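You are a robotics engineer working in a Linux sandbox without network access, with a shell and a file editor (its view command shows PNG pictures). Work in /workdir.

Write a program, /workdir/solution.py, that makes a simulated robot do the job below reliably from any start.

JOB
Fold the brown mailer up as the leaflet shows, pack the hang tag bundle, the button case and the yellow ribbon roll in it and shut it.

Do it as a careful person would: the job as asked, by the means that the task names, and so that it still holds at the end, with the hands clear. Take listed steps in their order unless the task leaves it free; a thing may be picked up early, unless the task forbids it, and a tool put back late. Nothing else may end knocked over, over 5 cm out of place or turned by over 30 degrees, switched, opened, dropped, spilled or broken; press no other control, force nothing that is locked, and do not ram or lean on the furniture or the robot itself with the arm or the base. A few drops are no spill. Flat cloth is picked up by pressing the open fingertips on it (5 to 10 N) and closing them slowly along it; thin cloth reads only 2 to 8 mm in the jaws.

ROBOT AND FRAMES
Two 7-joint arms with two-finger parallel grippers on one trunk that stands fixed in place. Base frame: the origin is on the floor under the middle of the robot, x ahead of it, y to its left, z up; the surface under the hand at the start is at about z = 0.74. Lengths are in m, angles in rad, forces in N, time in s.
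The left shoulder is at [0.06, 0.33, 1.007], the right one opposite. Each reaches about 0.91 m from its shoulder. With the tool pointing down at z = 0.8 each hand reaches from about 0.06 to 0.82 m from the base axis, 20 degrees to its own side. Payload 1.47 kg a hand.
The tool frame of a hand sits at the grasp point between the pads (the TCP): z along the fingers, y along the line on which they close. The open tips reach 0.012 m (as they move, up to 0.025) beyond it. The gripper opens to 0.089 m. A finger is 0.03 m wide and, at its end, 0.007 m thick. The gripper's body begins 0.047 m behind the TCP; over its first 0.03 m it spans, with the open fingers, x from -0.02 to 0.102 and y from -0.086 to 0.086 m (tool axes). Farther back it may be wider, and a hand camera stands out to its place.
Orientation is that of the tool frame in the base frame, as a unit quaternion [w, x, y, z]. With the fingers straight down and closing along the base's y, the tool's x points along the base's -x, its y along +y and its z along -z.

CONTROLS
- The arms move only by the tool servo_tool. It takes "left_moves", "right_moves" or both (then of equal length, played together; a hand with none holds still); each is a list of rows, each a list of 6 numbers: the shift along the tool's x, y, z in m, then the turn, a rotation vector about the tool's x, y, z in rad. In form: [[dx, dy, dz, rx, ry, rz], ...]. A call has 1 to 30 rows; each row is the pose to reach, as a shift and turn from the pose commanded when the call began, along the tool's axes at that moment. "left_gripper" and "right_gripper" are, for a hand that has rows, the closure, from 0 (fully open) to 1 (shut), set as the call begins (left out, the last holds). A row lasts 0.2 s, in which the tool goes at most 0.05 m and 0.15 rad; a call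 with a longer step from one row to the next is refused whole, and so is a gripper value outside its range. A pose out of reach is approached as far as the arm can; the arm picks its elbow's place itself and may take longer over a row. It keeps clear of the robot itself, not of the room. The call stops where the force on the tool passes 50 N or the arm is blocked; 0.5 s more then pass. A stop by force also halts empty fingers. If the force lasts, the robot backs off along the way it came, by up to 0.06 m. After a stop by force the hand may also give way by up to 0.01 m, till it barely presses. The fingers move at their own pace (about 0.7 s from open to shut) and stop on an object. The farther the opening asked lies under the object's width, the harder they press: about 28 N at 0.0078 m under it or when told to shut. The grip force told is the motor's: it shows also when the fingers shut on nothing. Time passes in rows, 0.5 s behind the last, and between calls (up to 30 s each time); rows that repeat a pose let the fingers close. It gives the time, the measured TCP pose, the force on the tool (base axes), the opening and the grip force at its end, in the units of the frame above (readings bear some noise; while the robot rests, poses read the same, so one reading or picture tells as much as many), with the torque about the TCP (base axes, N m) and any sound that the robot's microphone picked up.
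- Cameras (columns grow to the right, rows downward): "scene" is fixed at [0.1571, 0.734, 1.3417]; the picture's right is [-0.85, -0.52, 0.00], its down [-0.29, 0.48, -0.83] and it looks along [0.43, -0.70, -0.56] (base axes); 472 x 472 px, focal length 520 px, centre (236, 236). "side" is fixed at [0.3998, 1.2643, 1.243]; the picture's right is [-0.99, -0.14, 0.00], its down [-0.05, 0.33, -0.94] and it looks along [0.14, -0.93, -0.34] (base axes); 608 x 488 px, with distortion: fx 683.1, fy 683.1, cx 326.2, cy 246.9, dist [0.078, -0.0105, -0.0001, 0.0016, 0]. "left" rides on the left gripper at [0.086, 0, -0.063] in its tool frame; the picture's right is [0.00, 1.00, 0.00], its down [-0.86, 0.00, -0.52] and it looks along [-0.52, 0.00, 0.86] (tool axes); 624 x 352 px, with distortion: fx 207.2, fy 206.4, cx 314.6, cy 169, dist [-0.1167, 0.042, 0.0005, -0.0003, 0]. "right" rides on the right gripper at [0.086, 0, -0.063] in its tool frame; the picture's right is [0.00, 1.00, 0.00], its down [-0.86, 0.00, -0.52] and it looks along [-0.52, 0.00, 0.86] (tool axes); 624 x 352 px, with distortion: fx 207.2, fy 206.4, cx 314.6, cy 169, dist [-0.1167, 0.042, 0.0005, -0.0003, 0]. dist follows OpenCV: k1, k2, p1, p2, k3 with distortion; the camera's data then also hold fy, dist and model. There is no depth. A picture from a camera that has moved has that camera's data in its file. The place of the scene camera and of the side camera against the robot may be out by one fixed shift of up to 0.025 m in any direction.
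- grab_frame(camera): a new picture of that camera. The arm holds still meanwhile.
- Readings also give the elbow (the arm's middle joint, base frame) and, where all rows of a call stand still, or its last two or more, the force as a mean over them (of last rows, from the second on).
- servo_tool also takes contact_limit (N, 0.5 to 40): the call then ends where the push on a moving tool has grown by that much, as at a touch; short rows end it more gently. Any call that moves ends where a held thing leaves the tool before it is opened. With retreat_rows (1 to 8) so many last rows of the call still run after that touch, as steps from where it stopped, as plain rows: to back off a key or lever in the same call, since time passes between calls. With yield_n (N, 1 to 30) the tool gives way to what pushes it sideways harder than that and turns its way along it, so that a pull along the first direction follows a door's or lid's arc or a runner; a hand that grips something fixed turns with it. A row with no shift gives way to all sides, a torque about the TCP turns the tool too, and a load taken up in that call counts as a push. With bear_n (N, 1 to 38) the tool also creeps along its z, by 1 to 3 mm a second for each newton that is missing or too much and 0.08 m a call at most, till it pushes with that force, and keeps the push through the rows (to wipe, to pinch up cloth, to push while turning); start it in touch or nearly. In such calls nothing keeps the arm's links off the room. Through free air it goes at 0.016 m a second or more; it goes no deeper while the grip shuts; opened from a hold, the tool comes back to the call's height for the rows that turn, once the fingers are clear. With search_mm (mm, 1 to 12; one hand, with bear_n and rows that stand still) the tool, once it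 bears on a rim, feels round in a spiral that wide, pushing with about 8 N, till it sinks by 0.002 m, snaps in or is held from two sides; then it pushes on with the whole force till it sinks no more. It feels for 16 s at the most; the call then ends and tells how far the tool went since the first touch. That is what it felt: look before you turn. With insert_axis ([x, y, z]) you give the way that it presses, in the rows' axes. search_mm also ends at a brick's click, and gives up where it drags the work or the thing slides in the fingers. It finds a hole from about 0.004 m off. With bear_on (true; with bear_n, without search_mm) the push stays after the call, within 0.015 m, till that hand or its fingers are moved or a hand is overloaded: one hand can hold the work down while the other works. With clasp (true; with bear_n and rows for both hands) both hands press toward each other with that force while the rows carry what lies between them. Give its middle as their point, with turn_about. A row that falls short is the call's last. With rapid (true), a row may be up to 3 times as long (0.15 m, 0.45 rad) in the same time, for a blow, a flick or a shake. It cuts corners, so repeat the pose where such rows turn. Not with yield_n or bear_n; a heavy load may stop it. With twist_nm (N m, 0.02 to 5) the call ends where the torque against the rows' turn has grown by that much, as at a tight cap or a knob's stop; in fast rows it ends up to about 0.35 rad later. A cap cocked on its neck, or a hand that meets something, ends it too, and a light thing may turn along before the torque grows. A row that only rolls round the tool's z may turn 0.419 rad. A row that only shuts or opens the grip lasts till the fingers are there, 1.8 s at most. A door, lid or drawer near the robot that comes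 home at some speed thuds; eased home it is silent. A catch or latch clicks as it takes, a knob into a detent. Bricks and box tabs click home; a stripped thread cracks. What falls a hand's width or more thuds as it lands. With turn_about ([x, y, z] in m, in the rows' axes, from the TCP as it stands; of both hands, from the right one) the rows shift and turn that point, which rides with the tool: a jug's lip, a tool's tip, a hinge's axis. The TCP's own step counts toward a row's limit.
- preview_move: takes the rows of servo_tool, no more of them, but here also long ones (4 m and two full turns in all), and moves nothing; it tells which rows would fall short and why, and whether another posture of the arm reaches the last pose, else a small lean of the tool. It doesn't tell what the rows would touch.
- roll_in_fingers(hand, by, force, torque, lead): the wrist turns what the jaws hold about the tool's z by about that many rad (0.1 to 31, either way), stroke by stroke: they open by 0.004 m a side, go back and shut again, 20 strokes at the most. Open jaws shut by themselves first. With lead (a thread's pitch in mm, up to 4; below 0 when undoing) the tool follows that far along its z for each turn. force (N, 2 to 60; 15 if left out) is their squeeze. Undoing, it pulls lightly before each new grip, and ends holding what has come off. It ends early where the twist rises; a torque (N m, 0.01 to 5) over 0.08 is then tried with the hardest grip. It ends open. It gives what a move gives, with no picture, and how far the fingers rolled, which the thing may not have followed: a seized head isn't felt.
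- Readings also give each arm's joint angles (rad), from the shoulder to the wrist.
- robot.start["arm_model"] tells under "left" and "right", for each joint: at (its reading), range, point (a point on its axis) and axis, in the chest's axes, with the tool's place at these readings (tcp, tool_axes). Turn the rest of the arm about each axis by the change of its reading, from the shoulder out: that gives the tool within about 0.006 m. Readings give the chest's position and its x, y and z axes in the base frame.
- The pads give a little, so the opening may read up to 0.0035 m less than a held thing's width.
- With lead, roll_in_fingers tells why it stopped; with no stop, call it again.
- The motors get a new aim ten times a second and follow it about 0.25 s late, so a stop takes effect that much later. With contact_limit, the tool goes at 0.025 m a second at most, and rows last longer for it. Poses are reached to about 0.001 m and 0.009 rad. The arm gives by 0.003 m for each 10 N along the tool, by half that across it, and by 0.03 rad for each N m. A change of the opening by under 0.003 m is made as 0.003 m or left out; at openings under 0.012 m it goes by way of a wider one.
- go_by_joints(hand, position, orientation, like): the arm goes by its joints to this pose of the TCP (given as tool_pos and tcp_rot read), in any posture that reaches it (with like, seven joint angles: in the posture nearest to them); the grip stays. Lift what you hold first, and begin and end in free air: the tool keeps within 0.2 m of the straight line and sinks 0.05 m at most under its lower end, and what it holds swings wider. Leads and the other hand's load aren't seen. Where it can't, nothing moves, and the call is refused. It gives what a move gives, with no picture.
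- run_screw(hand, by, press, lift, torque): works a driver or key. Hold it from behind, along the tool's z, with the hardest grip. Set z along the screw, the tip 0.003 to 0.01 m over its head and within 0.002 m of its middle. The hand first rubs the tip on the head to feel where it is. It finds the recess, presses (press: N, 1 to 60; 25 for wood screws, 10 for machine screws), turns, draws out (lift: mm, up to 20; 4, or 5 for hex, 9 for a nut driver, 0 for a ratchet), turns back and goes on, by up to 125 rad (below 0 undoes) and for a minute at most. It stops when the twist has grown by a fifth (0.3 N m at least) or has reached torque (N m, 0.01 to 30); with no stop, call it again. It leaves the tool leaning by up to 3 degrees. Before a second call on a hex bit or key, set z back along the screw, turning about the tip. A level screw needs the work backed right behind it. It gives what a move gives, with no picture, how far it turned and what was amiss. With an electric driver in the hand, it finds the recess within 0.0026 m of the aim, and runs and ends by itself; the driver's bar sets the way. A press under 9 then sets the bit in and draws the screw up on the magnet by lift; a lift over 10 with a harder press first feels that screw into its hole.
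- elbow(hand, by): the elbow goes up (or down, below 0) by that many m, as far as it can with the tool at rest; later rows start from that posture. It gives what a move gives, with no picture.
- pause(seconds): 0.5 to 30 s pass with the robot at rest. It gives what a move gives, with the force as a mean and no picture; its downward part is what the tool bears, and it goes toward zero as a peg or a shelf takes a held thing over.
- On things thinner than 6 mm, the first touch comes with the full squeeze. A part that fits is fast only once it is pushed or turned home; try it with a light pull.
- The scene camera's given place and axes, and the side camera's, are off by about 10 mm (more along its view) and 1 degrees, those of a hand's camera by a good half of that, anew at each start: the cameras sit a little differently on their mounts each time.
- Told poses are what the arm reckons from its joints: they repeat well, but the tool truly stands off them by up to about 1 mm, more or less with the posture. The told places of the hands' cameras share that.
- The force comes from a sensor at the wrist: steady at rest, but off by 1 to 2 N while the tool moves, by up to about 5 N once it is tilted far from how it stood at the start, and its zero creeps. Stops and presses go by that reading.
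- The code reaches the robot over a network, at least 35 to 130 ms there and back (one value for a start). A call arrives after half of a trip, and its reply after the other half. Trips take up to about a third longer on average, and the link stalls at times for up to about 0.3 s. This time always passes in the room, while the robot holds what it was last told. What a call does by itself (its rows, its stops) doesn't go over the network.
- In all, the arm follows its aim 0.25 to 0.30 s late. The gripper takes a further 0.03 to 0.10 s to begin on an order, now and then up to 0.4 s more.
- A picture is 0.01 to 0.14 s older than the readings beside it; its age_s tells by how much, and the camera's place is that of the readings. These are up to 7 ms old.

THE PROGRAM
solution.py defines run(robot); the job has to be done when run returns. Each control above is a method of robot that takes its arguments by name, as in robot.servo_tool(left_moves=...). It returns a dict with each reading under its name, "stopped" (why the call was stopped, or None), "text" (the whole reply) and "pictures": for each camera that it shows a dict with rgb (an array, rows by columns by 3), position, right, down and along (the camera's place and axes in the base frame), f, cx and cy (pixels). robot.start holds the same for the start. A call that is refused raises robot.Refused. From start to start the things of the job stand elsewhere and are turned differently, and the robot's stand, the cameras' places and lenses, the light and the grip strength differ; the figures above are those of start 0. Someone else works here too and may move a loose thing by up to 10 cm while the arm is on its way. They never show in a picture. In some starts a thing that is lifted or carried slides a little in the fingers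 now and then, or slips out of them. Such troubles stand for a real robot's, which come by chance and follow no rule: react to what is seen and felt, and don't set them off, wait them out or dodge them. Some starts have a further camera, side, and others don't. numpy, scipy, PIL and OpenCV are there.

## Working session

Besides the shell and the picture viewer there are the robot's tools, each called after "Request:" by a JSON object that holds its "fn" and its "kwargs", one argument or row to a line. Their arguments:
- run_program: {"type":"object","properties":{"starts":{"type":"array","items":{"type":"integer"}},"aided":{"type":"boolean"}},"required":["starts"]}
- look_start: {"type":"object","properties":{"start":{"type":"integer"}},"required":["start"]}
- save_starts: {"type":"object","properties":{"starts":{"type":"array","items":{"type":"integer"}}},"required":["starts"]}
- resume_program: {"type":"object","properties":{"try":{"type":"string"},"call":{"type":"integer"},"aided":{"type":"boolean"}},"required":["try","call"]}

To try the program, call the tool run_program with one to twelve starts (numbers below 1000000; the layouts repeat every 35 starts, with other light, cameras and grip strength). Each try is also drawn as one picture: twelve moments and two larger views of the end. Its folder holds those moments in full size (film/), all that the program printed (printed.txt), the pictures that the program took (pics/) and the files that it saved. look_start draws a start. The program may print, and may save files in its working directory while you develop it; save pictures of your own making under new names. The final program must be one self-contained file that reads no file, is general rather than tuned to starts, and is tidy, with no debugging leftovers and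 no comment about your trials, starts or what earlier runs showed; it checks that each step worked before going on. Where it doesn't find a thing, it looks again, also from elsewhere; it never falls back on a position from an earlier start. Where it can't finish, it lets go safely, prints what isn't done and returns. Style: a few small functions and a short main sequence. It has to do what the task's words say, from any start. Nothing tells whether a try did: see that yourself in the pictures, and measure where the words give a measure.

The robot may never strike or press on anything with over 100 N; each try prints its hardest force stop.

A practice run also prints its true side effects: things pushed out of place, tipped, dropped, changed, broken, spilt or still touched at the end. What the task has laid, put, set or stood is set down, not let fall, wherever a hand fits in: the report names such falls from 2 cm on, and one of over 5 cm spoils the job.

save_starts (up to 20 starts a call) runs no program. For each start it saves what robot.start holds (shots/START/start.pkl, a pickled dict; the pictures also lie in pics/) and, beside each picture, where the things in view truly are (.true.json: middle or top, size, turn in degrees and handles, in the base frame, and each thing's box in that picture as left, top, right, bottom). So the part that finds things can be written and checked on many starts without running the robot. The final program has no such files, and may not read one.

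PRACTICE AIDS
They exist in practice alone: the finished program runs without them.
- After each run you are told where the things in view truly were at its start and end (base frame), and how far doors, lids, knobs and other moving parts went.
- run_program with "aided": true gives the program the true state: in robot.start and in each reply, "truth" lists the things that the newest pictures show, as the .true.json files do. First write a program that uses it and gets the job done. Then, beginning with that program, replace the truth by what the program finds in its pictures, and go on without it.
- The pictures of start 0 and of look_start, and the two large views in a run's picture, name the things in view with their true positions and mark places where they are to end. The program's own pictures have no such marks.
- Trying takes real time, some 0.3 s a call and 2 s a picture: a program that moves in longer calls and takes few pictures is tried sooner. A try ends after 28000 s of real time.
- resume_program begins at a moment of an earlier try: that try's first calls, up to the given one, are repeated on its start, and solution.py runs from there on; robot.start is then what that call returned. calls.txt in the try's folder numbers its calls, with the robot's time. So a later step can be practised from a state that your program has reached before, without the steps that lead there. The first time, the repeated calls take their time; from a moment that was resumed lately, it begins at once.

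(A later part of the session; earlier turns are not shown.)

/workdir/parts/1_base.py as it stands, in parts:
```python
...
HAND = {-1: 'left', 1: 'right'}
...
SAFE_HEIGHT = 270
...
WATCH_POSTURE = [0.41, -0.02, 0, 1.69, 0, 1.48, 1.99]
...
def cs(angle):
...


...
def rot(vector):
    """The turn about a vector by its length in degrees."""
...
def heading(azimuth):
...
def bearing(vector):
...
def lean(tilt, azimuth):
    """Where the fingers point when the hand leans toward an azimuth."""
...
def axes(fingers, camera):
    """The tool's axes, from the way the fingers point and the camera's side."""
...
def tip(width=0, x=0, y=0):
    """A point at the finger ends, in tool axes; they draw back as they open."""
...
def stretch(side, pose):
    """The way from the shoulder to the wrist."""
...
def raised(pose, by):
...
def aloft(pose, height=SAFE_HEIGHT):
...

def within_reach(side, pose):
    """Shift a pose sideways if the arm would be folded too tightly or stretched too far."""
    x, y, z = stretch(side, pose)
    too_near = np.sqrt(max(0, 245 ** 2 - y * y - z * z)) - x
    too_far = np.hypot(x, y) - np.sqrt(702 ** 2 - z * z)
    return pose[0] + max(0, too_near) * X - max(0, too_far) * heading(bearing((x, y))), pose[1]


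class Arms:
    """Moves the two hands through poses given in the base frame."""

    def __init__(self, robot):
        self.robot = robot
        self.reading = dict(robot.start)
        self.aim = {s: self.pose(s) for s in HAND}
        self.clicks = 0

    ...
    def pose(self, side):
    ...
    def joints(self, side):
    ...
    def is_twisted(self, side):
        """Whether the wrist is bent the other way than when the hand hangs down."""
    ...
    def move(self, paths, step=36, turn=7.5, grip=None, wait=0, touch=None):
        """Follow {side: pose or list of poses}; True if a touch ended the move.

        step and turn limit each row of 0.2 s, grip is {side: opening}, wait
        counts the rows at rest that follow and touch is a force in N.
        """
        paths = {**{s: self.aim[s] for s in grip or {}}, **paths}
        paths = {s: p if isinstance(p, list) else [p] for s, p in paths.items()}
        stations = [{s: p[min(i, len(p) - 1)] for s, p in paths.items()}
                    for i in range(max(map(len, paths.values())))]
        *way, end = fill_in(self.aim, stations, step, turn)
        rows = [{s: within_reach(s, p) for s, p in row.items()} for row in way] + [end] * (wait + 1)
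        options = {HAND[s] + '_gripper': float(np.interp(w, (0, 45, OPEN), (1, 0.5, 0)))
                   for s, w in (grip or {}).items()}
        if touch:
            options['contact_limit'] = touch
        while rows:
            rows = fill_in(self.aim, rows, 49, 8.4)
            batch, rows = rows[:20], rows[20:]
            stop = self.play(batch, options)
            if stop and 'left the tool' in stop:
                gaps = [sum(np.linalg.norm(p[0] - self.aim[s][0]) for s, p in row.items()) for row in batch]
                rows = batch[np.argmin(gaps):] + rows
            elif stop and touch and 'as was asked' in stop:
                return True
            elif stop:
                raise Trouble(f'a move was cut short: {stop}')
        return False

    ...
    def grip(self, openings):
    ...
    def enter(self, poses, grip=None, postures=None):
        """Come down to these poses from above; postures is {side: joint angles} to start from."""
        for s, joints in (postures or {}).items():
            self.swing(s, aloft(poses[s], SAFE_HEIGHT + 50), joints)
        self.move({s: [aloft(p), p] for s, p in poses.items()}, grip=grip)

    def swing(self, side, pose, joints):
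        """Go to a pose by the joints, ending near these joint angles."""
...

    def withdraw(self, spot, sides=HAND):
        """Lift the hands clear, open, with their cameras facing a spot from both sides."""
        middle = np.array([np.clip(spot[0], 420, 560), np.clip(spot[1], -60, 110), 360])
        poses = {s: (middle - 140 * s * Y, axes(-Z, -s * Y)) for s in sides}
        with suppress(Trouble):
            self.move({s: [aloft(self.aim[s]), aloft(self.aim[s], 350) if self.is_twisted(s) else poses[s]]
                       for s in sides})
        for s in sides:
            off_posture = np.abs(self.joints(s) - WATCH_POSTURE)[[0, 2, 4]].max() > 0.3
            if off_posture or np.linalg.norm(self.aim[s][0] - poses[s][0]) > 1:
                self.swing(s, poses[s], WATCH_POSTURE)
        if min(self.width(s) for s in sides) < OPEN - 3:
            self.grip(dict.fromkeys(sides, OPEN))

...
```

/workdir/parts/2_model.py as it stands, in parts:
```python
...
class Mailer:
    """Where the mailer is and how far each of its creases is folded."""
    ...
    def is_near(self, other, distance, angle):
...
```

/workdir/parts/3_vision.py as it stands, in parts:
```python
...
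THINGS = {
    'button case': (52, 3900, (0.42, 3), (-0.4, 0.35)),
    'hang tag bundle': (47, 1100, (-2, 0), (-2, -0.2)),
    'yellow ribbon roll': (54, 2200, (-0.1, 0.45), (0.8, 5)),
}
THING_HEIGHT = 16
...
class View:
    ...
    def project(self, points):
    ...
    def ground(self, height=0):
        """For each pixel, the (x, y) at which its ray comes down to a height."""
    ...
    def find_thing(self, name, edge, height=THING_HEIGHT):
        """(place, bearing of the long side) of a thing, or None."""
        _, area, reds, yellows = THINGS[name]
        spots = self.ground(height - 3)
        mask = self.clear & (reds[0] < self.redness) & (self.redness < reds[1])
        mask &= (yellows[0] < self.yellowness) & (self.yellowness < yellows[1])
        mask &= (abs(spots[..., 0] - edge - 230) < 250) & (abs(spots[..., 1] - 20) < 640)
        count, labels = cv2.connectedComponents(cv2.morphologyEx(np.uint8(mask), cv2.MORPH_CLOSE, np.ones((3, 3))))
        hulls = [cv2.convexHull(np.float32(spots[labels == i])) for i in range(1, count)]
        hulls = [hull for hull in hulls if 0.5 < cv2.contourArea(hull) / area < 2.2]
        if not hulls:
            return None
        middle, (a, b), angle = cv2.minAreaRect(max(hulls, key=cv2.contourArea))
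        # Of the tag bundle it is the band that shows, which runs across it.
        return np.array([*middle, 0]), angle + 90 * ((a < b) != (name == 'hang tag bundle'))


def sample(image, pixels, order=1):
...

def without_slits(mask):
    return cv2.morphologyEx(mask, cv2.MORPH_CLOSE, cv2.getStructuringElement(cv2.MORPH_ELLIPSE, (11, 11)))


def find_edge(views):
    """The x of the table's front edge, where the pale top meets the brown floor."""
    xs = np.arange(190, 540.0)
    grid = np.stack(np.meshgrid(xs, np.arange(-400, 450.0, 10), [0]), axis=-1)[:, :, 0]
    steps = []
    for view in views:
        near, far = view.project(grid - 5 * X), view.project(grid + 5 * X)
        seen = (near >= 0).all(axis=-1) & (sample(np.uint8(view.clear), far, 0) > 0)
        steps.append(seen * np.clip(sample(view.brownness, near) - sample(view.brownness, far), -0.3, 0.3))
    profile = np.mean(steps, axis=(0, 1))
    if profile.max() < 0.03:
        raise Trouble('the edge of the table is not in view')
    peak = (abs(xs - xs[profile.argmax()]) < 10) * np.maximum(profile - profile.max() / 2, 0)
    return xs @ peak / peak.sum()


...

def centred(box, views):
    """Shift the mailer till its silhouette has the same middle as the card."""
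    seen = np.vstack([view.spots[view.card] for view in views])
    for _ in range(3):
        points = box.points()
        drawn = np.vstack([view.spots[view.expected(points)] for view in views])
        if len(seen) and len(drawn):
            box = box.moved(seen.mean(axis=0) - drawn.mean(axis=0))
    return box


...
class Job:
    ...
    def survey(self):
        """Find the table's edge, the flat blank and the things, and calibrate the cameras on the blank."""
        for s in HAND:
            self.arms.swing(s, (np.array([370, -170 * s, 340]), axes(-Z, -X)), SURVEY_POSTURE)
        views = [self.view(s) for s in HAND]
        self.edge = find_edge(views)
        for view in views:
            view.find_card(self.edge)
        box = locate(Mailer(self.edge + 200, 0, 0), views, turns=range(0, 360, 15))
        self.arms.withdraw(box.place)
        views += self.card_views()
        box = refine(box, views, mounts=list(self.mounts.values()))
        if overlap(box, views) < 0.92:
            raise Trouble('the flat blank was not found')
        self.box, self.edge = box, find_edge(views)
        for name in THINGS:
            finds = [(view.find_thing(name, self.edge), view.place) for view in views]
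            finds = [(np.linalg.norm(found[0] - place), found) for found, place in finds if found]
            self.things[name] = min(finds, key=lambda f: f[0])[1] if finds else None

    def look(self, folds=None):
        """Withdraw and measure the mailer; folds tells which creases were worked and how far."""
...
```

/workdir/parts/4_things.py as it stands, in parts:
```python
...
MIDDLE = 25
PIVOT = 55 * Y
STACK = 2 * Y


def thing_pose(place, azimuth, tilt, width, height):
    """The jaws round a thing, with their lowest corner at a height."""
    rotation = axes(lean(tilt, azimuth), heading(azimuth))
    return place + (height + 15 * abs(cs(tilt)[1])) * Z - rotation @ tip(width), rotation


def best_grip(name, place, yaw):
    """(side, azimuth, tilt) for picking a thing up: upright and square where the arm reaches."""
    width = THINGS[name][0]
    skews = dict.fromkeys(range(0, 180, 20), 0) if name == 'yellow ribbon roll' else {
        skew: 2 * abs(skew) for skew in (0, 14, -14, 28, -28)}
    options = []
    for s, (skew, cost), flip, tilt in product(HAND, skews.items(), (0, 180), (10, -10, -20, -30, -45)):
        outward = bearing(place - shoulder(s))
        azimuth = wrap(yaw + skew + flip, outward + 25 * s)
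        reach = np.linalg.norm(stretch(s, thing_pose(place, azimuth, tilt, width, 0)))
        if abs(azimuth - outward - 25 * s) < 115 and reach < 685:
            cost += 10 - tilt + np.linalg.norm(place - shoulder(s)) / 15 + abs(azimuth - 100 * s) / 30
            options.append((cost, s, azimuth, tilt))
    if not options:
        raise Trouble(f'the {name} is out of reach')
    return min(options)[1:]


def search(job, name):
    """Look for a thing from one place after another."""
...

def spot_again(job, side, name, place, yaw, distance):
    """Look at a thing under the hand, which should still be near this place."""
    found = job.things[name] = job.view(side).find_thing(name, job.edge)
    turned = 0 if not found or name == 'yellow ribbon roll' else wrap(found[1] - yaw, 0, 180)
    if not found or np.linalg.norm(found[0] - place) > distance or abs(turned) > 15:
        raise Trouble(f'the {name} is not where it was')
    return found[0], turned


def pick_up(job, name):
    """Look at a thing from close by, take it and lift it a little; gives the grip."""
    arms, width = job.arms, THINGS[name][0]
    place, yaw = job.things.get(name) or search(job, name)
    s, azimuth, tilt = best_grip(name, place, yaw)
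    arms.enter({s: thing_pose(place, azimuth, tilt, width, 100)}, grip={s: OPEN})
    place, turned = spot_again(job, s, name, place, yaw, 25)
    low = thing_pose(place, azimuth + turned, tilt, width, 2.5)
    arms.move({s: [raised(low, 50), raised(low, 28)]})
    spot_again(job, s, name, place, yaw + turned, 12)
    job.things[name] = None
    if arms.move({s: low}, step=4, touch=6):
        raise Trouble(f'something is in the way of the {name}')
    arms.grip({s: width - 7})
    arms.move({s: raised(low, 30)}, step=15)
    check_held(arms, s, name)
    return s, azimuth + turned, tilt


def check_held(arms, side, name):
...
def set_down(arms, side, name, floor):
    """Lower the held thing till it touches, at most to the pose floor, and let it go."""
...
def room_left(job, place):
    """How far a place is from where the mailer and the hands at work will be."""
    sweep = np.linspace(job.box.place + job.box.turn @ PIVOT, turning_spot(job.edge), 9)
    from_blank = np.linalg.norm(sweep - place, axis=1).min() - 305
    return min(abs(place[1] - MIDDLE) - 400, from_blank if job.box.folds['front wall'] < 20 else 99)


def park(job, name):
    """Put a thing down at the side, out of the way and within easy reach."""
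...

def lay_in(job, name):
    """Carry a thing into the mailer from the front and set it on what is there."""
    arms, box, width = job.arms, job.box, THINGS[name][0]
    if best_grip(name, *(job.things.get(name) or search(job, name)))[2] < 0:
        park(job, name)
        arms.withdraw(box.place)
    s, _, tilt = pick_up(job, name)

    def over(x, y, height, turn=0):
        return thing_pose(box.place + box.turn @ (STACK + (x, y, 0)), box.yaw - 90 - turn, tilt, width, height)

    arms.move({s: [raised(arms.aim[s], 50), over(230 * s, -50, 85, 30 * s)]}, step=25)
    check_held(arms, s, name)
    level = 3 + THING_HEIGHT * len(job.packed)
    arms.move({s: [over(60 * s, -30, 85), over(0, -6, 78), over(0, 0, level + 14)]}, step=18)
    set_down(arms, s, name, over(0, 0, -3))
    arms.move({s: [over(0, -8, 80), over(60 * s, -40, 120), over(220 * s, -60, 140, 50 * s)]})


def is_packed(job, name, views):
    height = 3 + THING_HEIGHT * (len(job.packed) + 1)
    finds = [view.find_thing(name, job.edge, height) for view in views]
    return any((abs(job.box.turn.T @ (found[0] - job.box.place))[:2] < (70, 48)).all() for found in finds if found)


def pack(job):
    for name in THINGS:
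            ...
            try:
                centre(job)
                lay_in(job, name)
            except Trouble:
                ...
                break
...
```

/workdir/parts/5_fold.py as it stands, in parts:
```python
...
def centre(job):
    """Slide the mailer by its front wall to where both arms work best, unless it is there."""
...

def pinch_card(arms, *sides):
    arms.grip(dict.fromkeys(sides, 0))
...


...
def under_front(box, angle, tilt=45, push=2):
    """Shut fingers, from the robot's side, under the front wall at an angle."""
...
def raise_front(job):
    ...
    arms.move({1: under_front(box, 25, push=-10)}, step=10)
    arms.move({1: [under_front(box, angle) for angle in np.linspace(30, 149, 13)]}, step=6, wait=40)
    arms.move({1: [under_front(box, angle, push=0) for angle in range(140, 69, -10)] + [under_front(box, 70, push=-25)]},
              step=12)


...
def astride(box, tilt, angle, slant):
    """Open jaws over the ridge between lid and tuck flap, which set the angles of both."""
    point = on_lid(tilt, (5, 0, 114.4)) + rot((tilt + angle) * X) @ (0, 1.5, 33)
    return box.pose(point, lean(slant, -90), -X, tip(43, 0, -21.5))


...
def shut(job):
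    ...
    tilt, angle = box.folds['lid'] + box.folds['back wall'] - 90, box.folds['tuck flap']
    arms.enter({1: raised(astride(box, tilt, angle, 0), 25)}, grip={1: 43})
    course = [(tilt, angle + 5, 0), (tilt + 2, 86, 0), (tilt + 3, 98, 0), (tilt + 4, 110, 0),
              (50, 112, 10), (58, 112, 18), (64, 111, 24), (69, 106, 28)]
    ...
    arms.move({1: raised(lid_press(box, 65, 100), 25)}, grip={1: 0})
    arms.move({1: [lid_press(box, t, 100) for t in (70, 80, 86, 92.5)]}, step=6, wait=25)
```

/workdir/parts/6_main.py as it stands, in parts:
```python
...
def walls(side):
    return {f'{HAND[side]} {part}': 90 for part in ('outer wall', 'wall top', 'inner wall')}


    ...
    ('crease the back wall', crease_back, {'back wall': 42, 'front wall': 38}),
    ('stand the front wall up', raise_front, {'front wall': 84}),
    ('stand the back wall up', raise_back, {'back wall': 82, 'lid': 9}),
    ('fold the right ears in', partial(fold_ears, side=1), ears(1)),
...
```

```bash
cd /workdir; for s in 33 2 17 24 30; do grep -E "raise_back" runs/053_start$s/log.txt | sed -n '4,4p;3,3p' | cut -c1-200; done; sed -n '/== 1 /,/== 3/p' runs/053_start24/log.txt | cut -c1-180;  sed -n '/== 5 /,/== 6/p' runs/053_start24/log.txt | cut -c1-180
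```

```text
#148 raise_back:917 l[ -49 -114   99]F[-0.6 -0.1  0.9]w0 r[176   1   6]F[-1.1 -4.7 20. ]w72 m[0 0]y0t0 lid21 eRB-4
#150 raise_back:918 l[-170  161  173]F[-0.5  0.2 -0.1]w0 r[176   2   6]F[-1.3 -5.7 20.4]w72 m[0 0]y0t0 B80
#119 raise_back:917 l[ -49 -114   99]F[-0.1  0.   1.3]w0 r[175   2   5]F[-0.5 -4.5 15.1]w72 m[0 1]y1t0 lid21 eRB-4
#121 raise_back:918 l[-171  161  173]F[ 0.1  0.1 -0.1]w0 r[175   2   5]F[-0.5 -4.3 15.2]w72 m[0 1]y1t0 B80
#121 raise_back:917 l[ -48 -113   99]F[-0.3 -0.1  1. ]w0 r[175   2   6]F[-0.4 -5.2 20.2]w72 m[0 0]y0t0 F80 lid21 eRB-4
#123 raise_back:918 l[-170  161  172]F[ 0.1  0.1 -0.1]w0 r[175   2   6]F[-0.7 -5.9 21.4]w72 m[0 0]y0t0 B80 F80
#134 raise_back:917 l[ -47 -112  102]F[-0.2 -0.3  2.7]w0 r[175   2   6]F[-0.1 -5.6 22.9]w73 m[0 0]y0t0 F80 lid20 eRB-3
#136 raise_back:918 l[-170  162  174]F[ 1.4 -1.4  1.3]w0 r[175   2   6]F[-0.3 -5.5 23.2]w73 m[0 0]y0t0 B80 F80
#251 raise_back:917 l[ -48 -114  100]F[ 0.7 -0.2  1.9]w0 r[176   1   6]F[-0.9 -3.7 17.6]w72 m[0 0]y-0t0 lid21 eRB-4
#253 raise_back:918 l[-170  161  173]F[1.8 0.8 1.4]w0 r[176   1   6]F[-0.  -4.  17.3]w72 m[0 0]y-0t0 B80
== 1 crease the front wall after call 63 clock 117.6 real 185
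#65 drag_to_edge:782 l[-160   85   25]F[-0.4 -0.   0.5]w0 r[159 -86  24]F[-0.  -0.2 -0.1]w0 m[0 0]y0t0 
#66 drag_to_edge:783 l[-159   85    5]F[-0.4  0.2  0.4]w0 r[158 -85   4]F[ 0.  -0.4 -0.1]w0 m[0 0]y0t0 
#67 drag_to_edge:784 l[-152   78    0]F[-0.8  0.8  3.1]w0 r[152 -77   0]F[ 2.4 -2.6  5.7]w0 m[0 0]y0t0 
#68 drag_to_edge:785 l[-224  -30    0]F[0.  0.  1.4]w0 r[  74 -195    0]F[ 4.2 -0.8  7.5]w0 m[ -74 -111]y-2t0 
#69 drag_to_edge:786 l[-228  -26    3]F[-0.  -0.1  0.3]w0 r[  76 -199    2]F[-0.3 -0.2 -0.2]w0 m[ -74 -111]y-2t0 
   swing right [ 0.5 -0.2  0.1  1.8  0.   1.5  2.1] 139.8
  look (337,49,-65) o0.98 err[-0.8 -0.1]0.3 
#78 crease_front:869 l[-29  19  39]F[-0.2  0.1  1.1]w0 r[ -30 -162   40]F[-0.3 -0.1 -0.7]w0 m[0 0]y0t0 
#79 press_down:829 l[-30  18  16]F[-0.1  0.   1.1]w0 r[ -29 -162   40]F[-0.1 -0.  -0.7]w0 m[0 0]y0t0 
#80 press_down:830 l[-30  19   4]F[-3.8 -2.  14. ]w0 r[ -30 -162   40]F[-0.3 -0.1 -0.6]w0 m[0 0]y0t0 
#81 crease_front:871 l[-30  19   4]F[-3.6 -1.9 14.1]w0 r[ -30 -134  -16]F[-0.1  0.  -0.1]w0 m[0 0]y0t0 
#82 crease_front:872 l[-28  22   4]F[-1.5  2.3 12.5]w0 r[ -30 -123   -1]F[-0.2 -5.7 -2.1]w0 m[1 4]y0t1 F12
#84 crease_front:873 l[-28  23   4]F[-0.5  4.  11.1]w0 r[-29 -55  49]F[ 0.  -2.9 -2.5]w0 m[2 6]y0t1 F93
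#85 crease_front:875 l[-27  23   4]F[-0.3  3.7 10.6]w0 r[ -30 -114   41]F[ 0.  -0.2 -0.9]w0 m[2 6]y0t0 F50
   swing right [ 0.5 -0.2  0.1  1.8  0.   1.5  2.1] 175.8
  look (342,50,-65) o0.98 err[-0.3 -0. ]0.2 F49/50
== 2 crease the back wall after call 91 clock 179.1 real 294
#92 crease_back:889 l[-191  237   91]F[ 1.7 -1.2  0.8]w0 r[ 30 -70  90]F[ 0.   0.  -0.4]w0 m[0 0]y0t0 
#93 crease_back:890 l[-166  243   79]F[ 1.7 -1.4  1.1]w0 r[ 30 -71  32]F[ 0.2 -0.2  0. ]w0 m[0 0]y0t0 
#94 crease_back:891 l[-166  242   79]F[ 1.4 -1.4  0.8]w0 r[ 30 -93   3]F[0.5 0.3 3.7]w0 m[  0 -10]y0t26 F26
#95 crease_back:892 l[-49 253  59]F[ 0.1 -0.3  1.5]w0 r[ 30 -93   3]F[ 0.5 -0.4  4.1]w0 m[ 1 -9]y-1t26 F26
#96 crease_back:893 l[-49 253  59]F[ 1.4 -1.5  0.8]w0 r[ 31 -70  91]F[ 0.  -0.2 -0.4]w0 m[  3 -12]y-0t24 F39
#97 crease_back:894 l[-49 253  59]F[ 1.4 -1.5  0.6]w0 r[20 -5 58]F[-0.1 -0.2  0.3]w0 m[  3 -12]y-0t24 F39
#98 press_down:829 l[-49 253  58]F[ 1.2 -1.7 -0.1]w0 r[20 -4 15]F[1.1 0.3 3.4]w0 m[  4 -10]y-2t8 B8 F39 lid6
#99 press_down:830 l[-50 253  59]F[ 0.6 -1.3 -0.5]w0 r[20 -3  6]F[ 2.6 -3.5 16.2]w0 m[ 5 -9]y-3t0 B16 F39 lid11
#101 crease_back:896 l[-48  57 202]F[ 1.2 -0.3  2. ]w0 r[21 -2  6]F[ 2.8 -1.5 15.8]w0 m[ 5 -6]y-4t0 B88 F39 lid9
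#103 crease_back:897 l[-171  244   73]F[ 1.8 -1.7  0.8]w0 r[21 -1  6]F[ 3.  -1.4 15.8]w0 m[ 5 -6]y-4t0 B42 F39
  look (337,42,-69) o0.98 err[-1.4 -0.9]0.7 B42/41
== 3 stand the front wall up after call 109 clock 221.1 real 375
== 5 fold the right ears in after call 143 clock 313.9 real 536
#144 centre:801 r[ -1 -60  80]F[ 0.2 -0.1  0.6]w33 m[0 0]y0t0 F80
#145 centre:802 r[  0 -60  38]F[ 0.5 -0.6  0.4]w33 m[0 0]y0t0 F80
#146 pinch_card:811 r[  0 -59  38]F[ 0.9 -0.6  0.7]w3 m[ 0 -1]y0t0 B76 F90
#147 centre:804 r[45 67 39]F[ 0.3 -0.5  0.1]w3 m[ 64 123]y-19t0 B71 F90
#148 centre:805 r[45 67 39]F[ 0.4 -0.6  0.2]w30 m[ 64 123]y-19t0 B71 F80
  look (489,25,-90) o0.97 err[-0.9 -0.4]0.2 
#155 fold_ears:940 l[-175   -1   96]F[ 0.4 -0.5  1.1]w70 r[201 119  95]F[ 0.6 -0.5  0.2]w0 m[0 0]y0t0 
#156 press_down:829 l[-176   -1   12]F[-0.  -0.9  1.3]w70 r[201 119  95]F[ 0.6 -0.6  0.1]w0 m[0 0]y0t0 
#157 press_down:830 l[-176    0    6]F[-0.6 -5.8 19.9]w72 r[201 119  95]F[ 0.5 -0.8  0.1]w0 m[0 0]y0t0 
#158 fold_ears:945 l[-176    0    6]F[-0.3 -5.8 20.1]w72 r[119  97  10]F[ 0.7 -0.   0.3]w0 m[0 0]y0t0 B71
#161 fold_ears:946 l[-176    1    6]F[-0.7 -5.6 20.1]w72 r[51 27  9]F[ 0.9 -0.9  0.7]w0 m[1 0]y0t0 B72 F80 eRB147
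#162 fold_ears:947 l[-176    1    6]F[-0.8 -5.6 20.2]w72 r[108  37  10]F[ 0.2 -0.3  0.1]w0 m[1 0]y0t0 eRB86
#163 fold_ears:948 l[-176    1    6]F[ 0.5 -4.9 20. ]w72 r[166  24  76]F[ 0.4 -0.5  0.3]w0 m[1 0]y0t0 eRB86
#164 fold_ears:945 l[-176    1    6]F[ 0.6 -4.9 20.3]w72 r[117 -98   9]F[ 0.6 -0.4  0.1]w0 m[1 0]y0t0 F80
#167 fold_ears:946 l[-176    1    6]F[ 0.4 -4.4 19.7]w72 r[ 67 -22  10]F[ 0.8 -0.   0.2]w0 m[0 2]y0t0 F76 eRB86 eRF146
#168 fold_ears:947 l[-176    1    6]F[ 0.1 -4.5 19.9]w72 r[110 -16  10]F[ 0.2 -0.6 -0.1]w0 m[0 2]y0t0 F76 eRB86 eRF86
#169 fold_ears:948 l[-176    1    6]F[ 0.3 -4.4 20.1]w72 r[165 -37  76]F[ 0.7 -0.5  0.3]w0 m[0 2]y0t0 eRB86 eRF86
   ! servo_tool stopped in row 3 (left hand): the held thing left the tool; the commanded pose is now the measured one
   swing right [-0.2  0.   0.6  1.6 -0.   1.5  2. ] 392.7
   swing right [-0.2  0.   0.6  1.6 -0.   1.5  2. ] 397.5
  look (491,25,-89) o0.97 err[-0.7 -0.5]0.2 eRF88/86 eRB87/86
== 6 fold the left ears in after call 178 clock 397.5 real 693
```

```bash
cd /workdir; p=runs/053_start24/pics; ls $p/*.png | tail -14 | tr '\n' ' '; python3 tools/montage.py view/a.png 2 0.8 $(ls $p/*.png | tail -12 | head -8)
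```

```text
runs/053_start24/pics/374_right.png runs/053_start24/pics/376_right.png runs/053_start24/pics/393_left.png runs/053_start24/pics/394_right.png runs/053_start24/pics/398_left.png runs/053_start24/pics/403_right.png runs/053_start24/pics/407_left.png runs/053_start24/pics/411_right.png runs/053_start24/pics/415_right.png runs/053_start24/pics/417_right.png runs/053_start24/pics/426_left.png runs/053_start24/pics/427_right.png runs/053_start24/pics/434_left.png runs/053_start24/pics/435_right.png 
```

View /workdir/view/a.png

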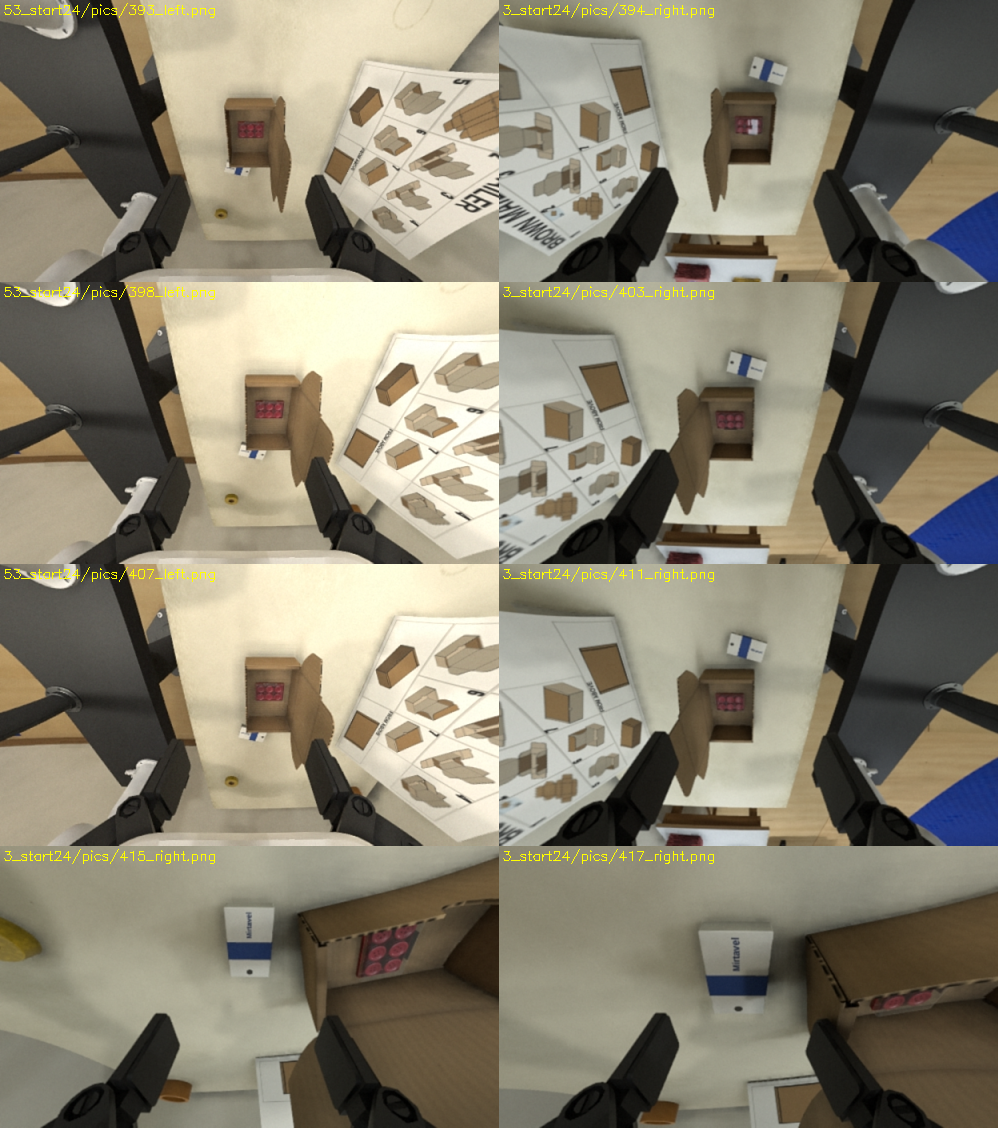

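```bash
cd /workdir; cp -r parts parts_053; python3 - <<'E'
def edit(p,*pairs):
    s=open(p).read()
    for a,b in pairs:
        assert s.count(a)==1,(p,a,s.count(a)); s=s.replace(a,b)
    open(p,'w').write(s)
def between(p,a,b):
    s=open(p).read(); i=s.index(a); return s[i:s.index(b,i)]
p='parts/1_base.py'
edit(p,
(between(p,'def within_reach','class Arms'),'''def within_reach(side, pose, ends):
    """Shift a pose on the way between two ends sideways if the arm would be too cramped or too stretched."""
    reaches = [np.linalg.norm(stretch(side, end)) for end in ends]
    x, y, z = stretch(side, pose)
    too_near = np.sqrt(max(0, min(245, min(reaches) - 10) ** 2 - y * y - z * z)) - x
    too_far = np.hypot(x, y) - np.sqrt(max(702, *reaches) ** 2 - z * z)
    return pose[0] + max(0, too_near) * X - max(0, too_far) * heading(bearing((x, y))), pose[1]


'''),
("        rows = [{s: within_reach(s, p) for s, p in row.items()} for row in way] + [end] * (wait + 1)\n",
 "        rows = [{s: within_reach(s, row[s], (self.aim[s], end[s])) for s in row} for row in way] + [end] * (wait + 1)\n"),
("            self.swing(s, aloft(poses[s], SAFE_HEIGHT + 50), joints)\n","            self.change_posture(s, poses[s][1], joints)\n"),
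(between(p,'    def withdraw','        if min(self.width'),'''    def change_posture(self, side, rotation, joints):
        """Swing the arm round high up at its own side, where it cannot sweep the work."""
        place = np.array([440, 25 - 390 * side, 390])
        with suppress(Trouble):
            self.move({side: [aloft(self.aim[side]), (place, self.aim[side][1])]})
        self.swing(side, (place, rotation), joints)

    def withdraw(self, spot, sides=HAND):
        """Lift the hands clear, open, with their cameras facing a spot from both sides."""
        middle = np.array([np.clip(spot[0], 420, 560), np.clip(spot[1], -60, 110), 360])
        poses = {s: (middle - 140 * s * Y, axes(-Z, -s * Y)) for s in sides}
        with suppress(Trouble):
            self.move({s: [aloft(self.aim[s])] + ([] if self.is_twisted(s) else [poses[s]]) for s in sides})
        for s in sides:
            off_posture = (np.abs(self.joints(s)[[2, 4]]) > (0.8, 0.3)).any()
            if off_posture or np.linalg.norm(self.aim[s][0] - poses[s][0]) > 1:
                self.change_posture(s, poses[s][1], WATCH_POSTURE)
                self.move({s: poses[s]})
'''))
p='parts/3_vision.py'
edit(p,
(between(p,'        spots = self.ground(height - 3)','        hulls = [hull for'),'''        mask = self.clear & (reds[0] < self.redness) & (self.redness < reds[1])
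        mask &= (yellows[0] < self.yellowness) & (self.yellowness < yellows[1])
        grid = level_grid(np.arange(edge - 20, edge + 480, 1.5), np.arange(-620, 660, 1.5), height - 3)
        plan = sample(np.pad(np.uint8(mask[1:-1, 1:-1]), 1), self.project(grid)) > 0.5
        count, labels = cv2.connectedComponents(cv2.dilate(np.uint8(plan), np.ones((7, 7))))
        spots, labels = np.float32(grid[plan][:, :2]), labels[plan]
        hulls = [cv2.convexHull(spots[labels == i]) for i in range(1, count)]
'''),
("def without_slits",'''def level_grid(xs, ys, height):
    return np.stack(np.meshgrid(xs, ys, [height]), axis=-1)[:, :, 0]


def without_slits'''),
("np.stack(np.meshgrid(xs, np.arange(-400, 450.0, 10), [0]), axis=-1)[:, :, 0]","level_grid(xs, np.arange(-400, 450.0, 10), 0)"))
p='parts/4_things.py'
edit(p,
("def best_grip(name, place, yaw):","def best_grip(job, name):"),
('''    width = THINGS[name][0]
    skews''','''    width, (place, yaw) = THINGS[name][0], whereabouts(job, name)
    hands = HAND if is_flat(job.box) else [1 if place[1] < job.box.place[1] else -1]
    skews'''),
("product(HAND, skews.items()","product(hands, skews.items()"),
("def spot_again",'''def whereabouts(job, name):
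    job.things[name] = job.things.get(name) or search(job, name)
    return job.things[name]


def spot_again'''),
('''    place, yaw = job.things.get(name) or search(job, name)
    s, azimuth, tilt = best_grip(name, place, yaw)
''','''    place, yaw = whereabouts(job, name)
    s, azimuth, tilt = best_grip(job, name)
'''),
("from_blank if job.box.folds['front wall'] < 20 else 99","from_blank if is_flat(job.box) else 99"),
("def thing_pose",'''def is_flat(box):
    return box.folds['front wall'] < 20


def thing_pose'''),
('''        for name in THINGS:
            job.things[name] = job.things.get(name) or search(job, name)
        in_way = [name for name, (place, _) in job.things.items() if room_left(job, place) < -12]
''','''        in_way = [name for name in THINGS if room_left(job, whereabouts(job, name)[0]) < -12]
'''),
(between(p,'def lay_in','def is_packed'),'''def bring_to_hand(job, name):
    """Move a thing that lies far out or close to the mailer, which is slid away from it first."""
    beside = whereabouts(job, name)[0][1] - MIDDLE
    centre(job, MIDDLE + np.copysign(max(0, 260 - abs(beside)), -beside))
    if abs(beside) < 260 or best_grip(job, name)[2] < 0:
        park(job, name)
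        job.arms.withdraw(job.box.place)
        centre(job)


def lay_in(job, name):
    """Carry a thing into the mailer from the side and set it on what is there."""
    arms, box, width = job.arms, job.box, THINGS[name][0]
    s, _, tilt = pick_up(job, name)

    def over(x, y, height, turn=0):
        return thing_pose(box.place + box.turn @ (x, y, 0), box.yaw - 90 - turn, tilt, width, height)

    arms.move({s: over(260 * s, -25, 33, 25 * s)}, step=25)
    check_held(arms, s, name)
    arms.move({s: [over(215 * s, -18, 84, 12 * s), over(130 * s, -10, 84), over(0, -4, 82)]}, step=28)
    check_held(arms, s, name)
    arms.move({s: over(0, 2, 23 + THING_HEIGHT * len(job.packed))}, step=18)
    set_down(arms, s, name, over(0, 2, -3))
    arms.move({s: [over(0, -8, 80), over(60 * s, -40, 120), over(220 * s, -60, 140, 50 * s)]})


'''),
("                centre(job)\n                lay_in","                bring_to_hand(job, name)\n                lay_in"),
("STACK = 2 * Y\n",""))
p='parts/5_fold.py'
edit(p,
(between(p,'def centre','def pinch_card'),'''def centre(job, y=MIDDLE):
    """Slide the mailer by its front wall to where both arms work best, unless it is there."""
    arms, goal = job.arms, Mailer(max(490, job.edge + 85), y, -90, job.box.folds)
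    if job.box.is_near(goal, 22, 7):
        return
    s = 1 if job.box.place[1] + y < 200 else -1

    def on_wall(box, height, out=0):
        return box.pose((0, -59 - out, height), -Z, s * X)

    out = 45 * cs(job.box.folds['front wall'])[0]
    arms.enter({s: on_wall(job.box, 80, out)}, grip={s: 34})
    arms.move({s: [on_wall(job.box, 42, out), on_wall(job.box, 38)]}, step=10)
    pinch_card(arms, s)
    arms.move({s: on_wall(goal, 39)}, step=15, turn=4.5)
    arms.grip({s: 30})
    job.box = goal
    job.look()


'''),
("np.linspace(30, 149, 13)]}, step=6, wait=40)","np.linspace(30, 141, 13)]}, step=6, wait=40)"),
("""    arms.move({1: [under_front(box, angle, push=0) for angle in range(140, 69, -10)] + [under_front(box, 70, push=-25)]},
              step=12)""","""    arms.move({1: [under_front(box, angle, push=0) for angle in range(130, 69, -10)]}, step=12)
    arms.move({1: under_front(box, 70, push=-25)})"""),
("lean(slant, -90), -X, tip(43, 0, -21.5))",'''lean(slant, -90), X, tip(43, 0, 21.5))


def backstop(box, gap):
    """Open left fingers behind the back wall."""
    return box.pose((0, 60.5 + gap, 30), rot(-12 * X) @ lean(30, 180), Y, tip(70, -15))'''),
("""    arms.enter({1: raised(astride(box, tilt, angle, 0), 25)}, grip={1: 43})
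""","""    arms.enter({-1: raised(backstop(box, 30), 60)}, grip={-1: 70})
    arms.move({-1: [backstop(box, 15), backstop(box, 0.5)]}, step=10)
    arms.enter({1: raised(astride(box, tilt, angle, 0), 25)}, grip={1: 43})
"""),
("(70, 80, 86, 92.5)]}, step=6, wait=25)\n","(70, 80, 86, 92.5)]}, step=6, wait=25)\n    arms.move({1: raised(arms.aim[1], 40), -1: backstop(box, 20)}, step=12)\n"))
p='parts/6_main.py'
edit(p,("raise_front, {'front wall': 84}","raise_front, {'front wall': 80}"),("{'back wall': 82, 'lid': 9}","{'back wall': 80, 'lid': 9}"),
("    return {f'{HAND[side]} {part}': 90 for part in ('outer wall', 'wall top', 'inner wall')}",
 "    parts = [f'{HAND[side]} {part}' for part in ('outer wall', 'wall top', 'inner wall')]\n    return dict.fromkeys(parts + ['front wall', 'back wall'], 90)"))
E
cd tools; python3 scan3.py 1,2,3,4,5,6,7,8,9,11,12,13 | cut -c1-200; for k in 7 9 12; do python3 mock.py $k 365 | sed -n '/^s$/,$p'; done; cat scan5.py
```

```text
1 265 l: j7 0.67@crease_front:899 dq0.10@crease_front:899  elb z534 y286 | r: j4 0.29@change_posture:234 dq0.22@crease_front:899  elb z309 y234  37s
1 365 l: j7 0.68@crease_front:899 dq0.09@crease_front:899  elb z500 y275 | r: j4 0.36@change_posture:234 dq0.25@crease_front:899  elb z342 y214  37s
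1 465 l: j7 0.76@crease_front:899 dq0.10@crease_front:899  elb z445 y233 | r: j1 0.00@change_posture:234 dq0.32@crease_front:903 ERR0.057  elb z418 y80 W!right 37s
2 265 l: j4 0.37@crease_back:926 dq0.24@crease_back:919  elb z436 y330 | r: j4 0.56@crease_back:921 dq0.19@crease_back:924  elb z536 y233  38s
2 365 l: j4 0.76@crease_back:927 dq0.18@crease_back:919  elb z492 y268 | r: j4 0.79@crease_back:921 dq0.15@crease_back:924  elb z516 y222  43s
2 465 l: j4 1.13@crease_back:927 dq0.17@crease_back:919  elb z445 y300 | r: j4 1.10@crease_back:921 dq0.12@crease_back:924  elb z479 y179  38s
3 265 l: j7 0.67@raise_front:933 dq0.07@raise_front:933  elb z534 y286 | r: j4 0.28@change_posture:234 dq0.22@raise_front:933  elb z330 y236  46s
3 365 l: j7 0.68@raise_front:933 dq0.07@raise_front:933  elb z500 y275 | r: j4 0.36@change_posture:234 dq0.24@raise_front:933  elb z365 y218  45s
3 465 l: j7 0.76@raise_front:933 dq0.07@raise_front:933  elb z445 y233 | r: j4 0.48@change_posture:234 dq0.27@raise_front:933  elb z359 y177  45s
4 265 l: j4 0.33@raise_back:947 dq0.32@raise_back:944  elb z481 y330 | r: j4 0.73@raise_back:945 dq0.09@raise_back:944  elb z536 y254  42s
4 365 l: j4 0.62@raise_back:947 dq0.18@raise_back:944  elb z498 y275 | r: j7 0.95@raise_back:944 dq0.08@raise_back:944  elb z501 y236  42s
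4 465 l: j4 0.94@raise_back:947 dq0.17@raise_back:944  elb z450 y284 | r: j7 1.17@raise_back:944 dq0.08@raise_back:944  elb z441 y202  42s
5 315 l: j4 0.80@fold_ears:972 dq0.09@fold_ears:970  elb z529 y298 | r: j4 0.35@fold_ears:975 dq0.15@fold_ears:975  elb z443 y204  66s
5 315 l: j4 0.81@fold_ears:972 dq0.08@fold_ears:970  elb z528 y285 | r: j4 0.35@fold_ears:975 dq0.15@fold_ears:975  elb z442 y200  66s
5 465 l: j4 1.04@fold_ears:972 dq0.08@fold_ears:970  elb z506 y275 | r: j4 0.45@fold_ears:975 dq0.12@fold_ears:975  elb z397 y198  53s
6 315 l: j4 0.28@fold_ears:975 dq0.15@fold_ears:977  elb z450 y255 | r: j7 0.76@centre:831 dq0.09@centre:831  elb z520 y206  66s
6 315 l: j4 0.28@fold_ears:975 dq0.15@fold_ears:975  elb z449 y246 | r: j7 0.69@centre:831 dq0.09@centre:831  elb z518 y203  66s
6 465 l: j4 0.40@fold_ears:975 dq0.12@fold_ears:970  elb z405 y254 | r: j4 1.10@fold_ears:972 dq0.08@fold_ears:970  elb z492 y213  53s
7 315 l: j4 0.67@roll_side:1048 dq0.12@raise_side:1001  elb z490 y285 | r: j4 0.25@raise_side:1001 dq0.48@change_posture:234  elb z337 y206  90s
7 315 l: j4 0.67@roll_side:1048 dq0.13@roll_side:1048  elb z489 y278 | r: j4 0.25@raise_side:1001 dq0.48@change_posture:234  elb z337 y203  91s
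7 465 l: j4 0.88@raise_side:1001 dq0.14@raise_side:1001  elb z442 y264 | r: j5 0.00@change_posture:234 dq0.35@change_posture:234 ERR0.110  elb z334 y216  77s
8 315 l: j4 0.66@bend_lid_back:1109 dq0.15@bend_lid_back:1109  elb z546 y295 | r: j4 0.74@bend_lid_back:1109 dq0.15@bend_lid_back:1115  elb z520 y206  44s
8 315 l: j4 0.66@bend_lid_back:1109 dq0.14@bend_lid_back:1109  elb z546 y287 | r: j7 0.71@centre:831 dq0.16@bend_lid_back:1115  elb z518 y203  44s
8 465 l: j4 0.82@bend_lid_back:1109 dq0.13@bend_lid_back:1109  elb z529 y265 | r: j4 0.95@bend_lid_back:1109 dq0.12@bend_lid_back:1115  elb z517 y210  31s
9 315 l: j5 0.00@change_posture:234 dq0.38@change_posture:234 ERR0.093  elb z336 y261 | r: j4 0.74@raise_side:1001 dq0.15@roll_side:1063  elb z520 y206  73s
9 315 l: j5 0.00@change_posture:234 dq0.38@change_posture:234 ERR0.093  elb z336 y261 | r: j7 0.71@centre:831 dq0.16@roll_side:1063  elb z518 y203  73s
9 465 l: j5 0.00@change_posture:234 dq0.42@change_posture:234 ERR0.132  elb z326 y233 | r: j4 0.95@raise_side:1001 dq0.15@raise_side:1001  elb z517 y210  60s
11 315 l: j4 0.66@fold_tuck:1130 dq0.09@fold_tuck:1123  elb z547 y285 | r: j4 0.58@change_posture:234 dq0.16@fold_tuck:1123  elb z496 y206  49s
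11 315 l: j4 0.66@fold_tuck:1130 dq0.09@fold_tuck:1123  elb z547 y278 | r: j4 0.58@change_posture:234 dq0.16@fold_tuck:1123  elb z494 y203  49s
11 465 l: j4 0.87@fold_tuck:1130 dq0.09@fold_tuck:1123  elb z531 y264 | r: j4 0.74@change_posture:234 dq0.14@fold_tuck:1123  elb z474 y237  36s
12 315 l: j4 0.20@release_wing:1136 dq0.26@release_wing:1136  elb z230 y316 | r: j4 0.23@release_wing:1136 dq0.20@release_wing:1136  elb z246 y206  91s
12 315 l: j4 0.20@release_wing:1136 dq0.26@release_wing:1136  elb z230 y318 | r: j4 0.23@release_wing:1136 dq0.20@release_wing:1136  elb z246 y203  91s
12 465 l: j5 0.20@release_wing:1136 dq0.22@release_wing:1136  elb z239 y293 | r: j5 0.38@release_wing:1136 dq0.19@release_wing:1136  elb z250 y251  74s
13 315 l: j4 1.25@shut:1166 dq0.11@shut:1165  elb z478 y279 | r: j7 0.07@shut:1170 dq0.16@shut:1172  elb z527 y220  41s
13 315 l: j4 1.17@shut:1165 dq0.10@shut:1165  elb z428 y259 | r: j7 0.05@shut:1170 dq0.15@shut:1172  elb z526 y220  42s
13 465 l: j4 0.96@shut:1165 dq0.11@shut:1165  elb z407 y263 | r: j7 0.61@shut:1171 dq0.13@shut:1172  elb z493 y166  41s
s
right change_posture:235 [ 440. -365.  390.]->[ 400. -328.   47.]->[ 440. -365.  390.] low8 dq3.0
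right change_posture:235 [ 440. -365.  390.]->[ 724. -194.  419.]->[ 440. -365.  390.] low337 dq4.0
s
left change_posture:235 [440. 415. 390.]->[417. 368.  66.]->[440. 415. 390.] low37 dq2.5
left change_posture:235 [440. 415. 390.]->[634. 449. 656.]->[440. 415. 390.] low365 dq4.5
s
left change_posture:235 [440. 415. 390.]->[369. 419. 504.]->[440. 415. 390.] low365 dq2.4
right change_posture:235 [ 440. -365.  390.]->[ 406. -377.  454.]->[ 440. -365.  390.] low365 dq2.6
right change_posture:235 [ 440. -365.  390.]->[ 363. -384.  447.]->[ 440. -365.  390.] low365 dq1.4
left change_posture:235 [440. 415. 390.]->[387. 408. 461.]->[440. 415. 390.] low365 dq1.4
import mock; from mock import *; from scan3 import elb
from rect import truth
E={0:365,1:365,2:415,3:365,4:315,5:265,6:265,7:265,8:315,9:365,10:315,11:415,12:265,13:315,14:265,15:265,16:365,17:315,18:365,19:315,20:315,21:315,22:365,23:265,24:315,25:265,26:415,27:315,28:315,29:315,30:365,31:365,32:465,33:315,34:365}
W={}
class V:
    def find_thing(v,name,*a): return W[name]
Job.view=lambda self,s:V()
_pick=pick_up;_set=set_down; G={}
def pick(job,name):
    r=_pick(job,name); G[name]=W[name][1]-r[1]; return r
def setd(arms,s,name,floor):
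    _set(arms,s,name,floor); W[name]=(floor[0]+floor[1]@tip(50))*(1,1,0),G[name]+bearing(floor[1][:,0])
mock.pick_up=pick; mock.set_down=setd; mock.is_packed=lambda *a:True
_ti=Trouble.__init__
def ti(self,*a): print('   TROUBLE',*a)
Trouble.__init__=ti
for i in (map(int,sys.argv[1].split(',')) if len(sys.argv)>1 else range(35)):
    T={}
    for p in glob.glob(f'../shots/{i}/pics/*.true.json'): T.update(truth(p[:-10]))
    t=T['brown mailer']; m=Mock(i); job=Job(m); job.edge=E[i]; job.box=Mailer(t['centre'][0]*1e3,t['centre'][1]*1e3,t['yaw'])
    for n in THINGS: W[n]=job.things[n]=(np.r_[np.array(T[n]['centre'][:2])*1e3,0],T[n]['yaw'])
    for s in HAND: job.arms.swing(s,(np.array([370,-170*s,340]),axes(-Z,-X)),SURVEY_POSTURE)
    job.arms.withdraw(job.box.place); out=[]
    for tag,f in(('clear',clear_table),('drag',drag_to_edge),('pack',pack)):
        m.trace=[]; m.rows=0
        if tag=='pack': job.box=state(9,E[i]); job.look()
        f(job)
        if tag=='clear': P=[W[n][0][:2].round() for n in THINGS]
        for h in('left','right'):
            x=margin(m,h)
            if x!='-' and (float(x.split()[2].split('@')[0])<0.2 or 'ERR' in x or float(x.split('dq')[1][:4])>.3): out.append(tag+' '+x)
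        out.append(f'{m.rows*.2:.0f}s')
    if len(sys.argv)>1: print(job.edge,t['centre'],[np.round(T[n]['centre'][:2],2) for n in THINGS],P)
    print(i,*out,sep=' | ')
```

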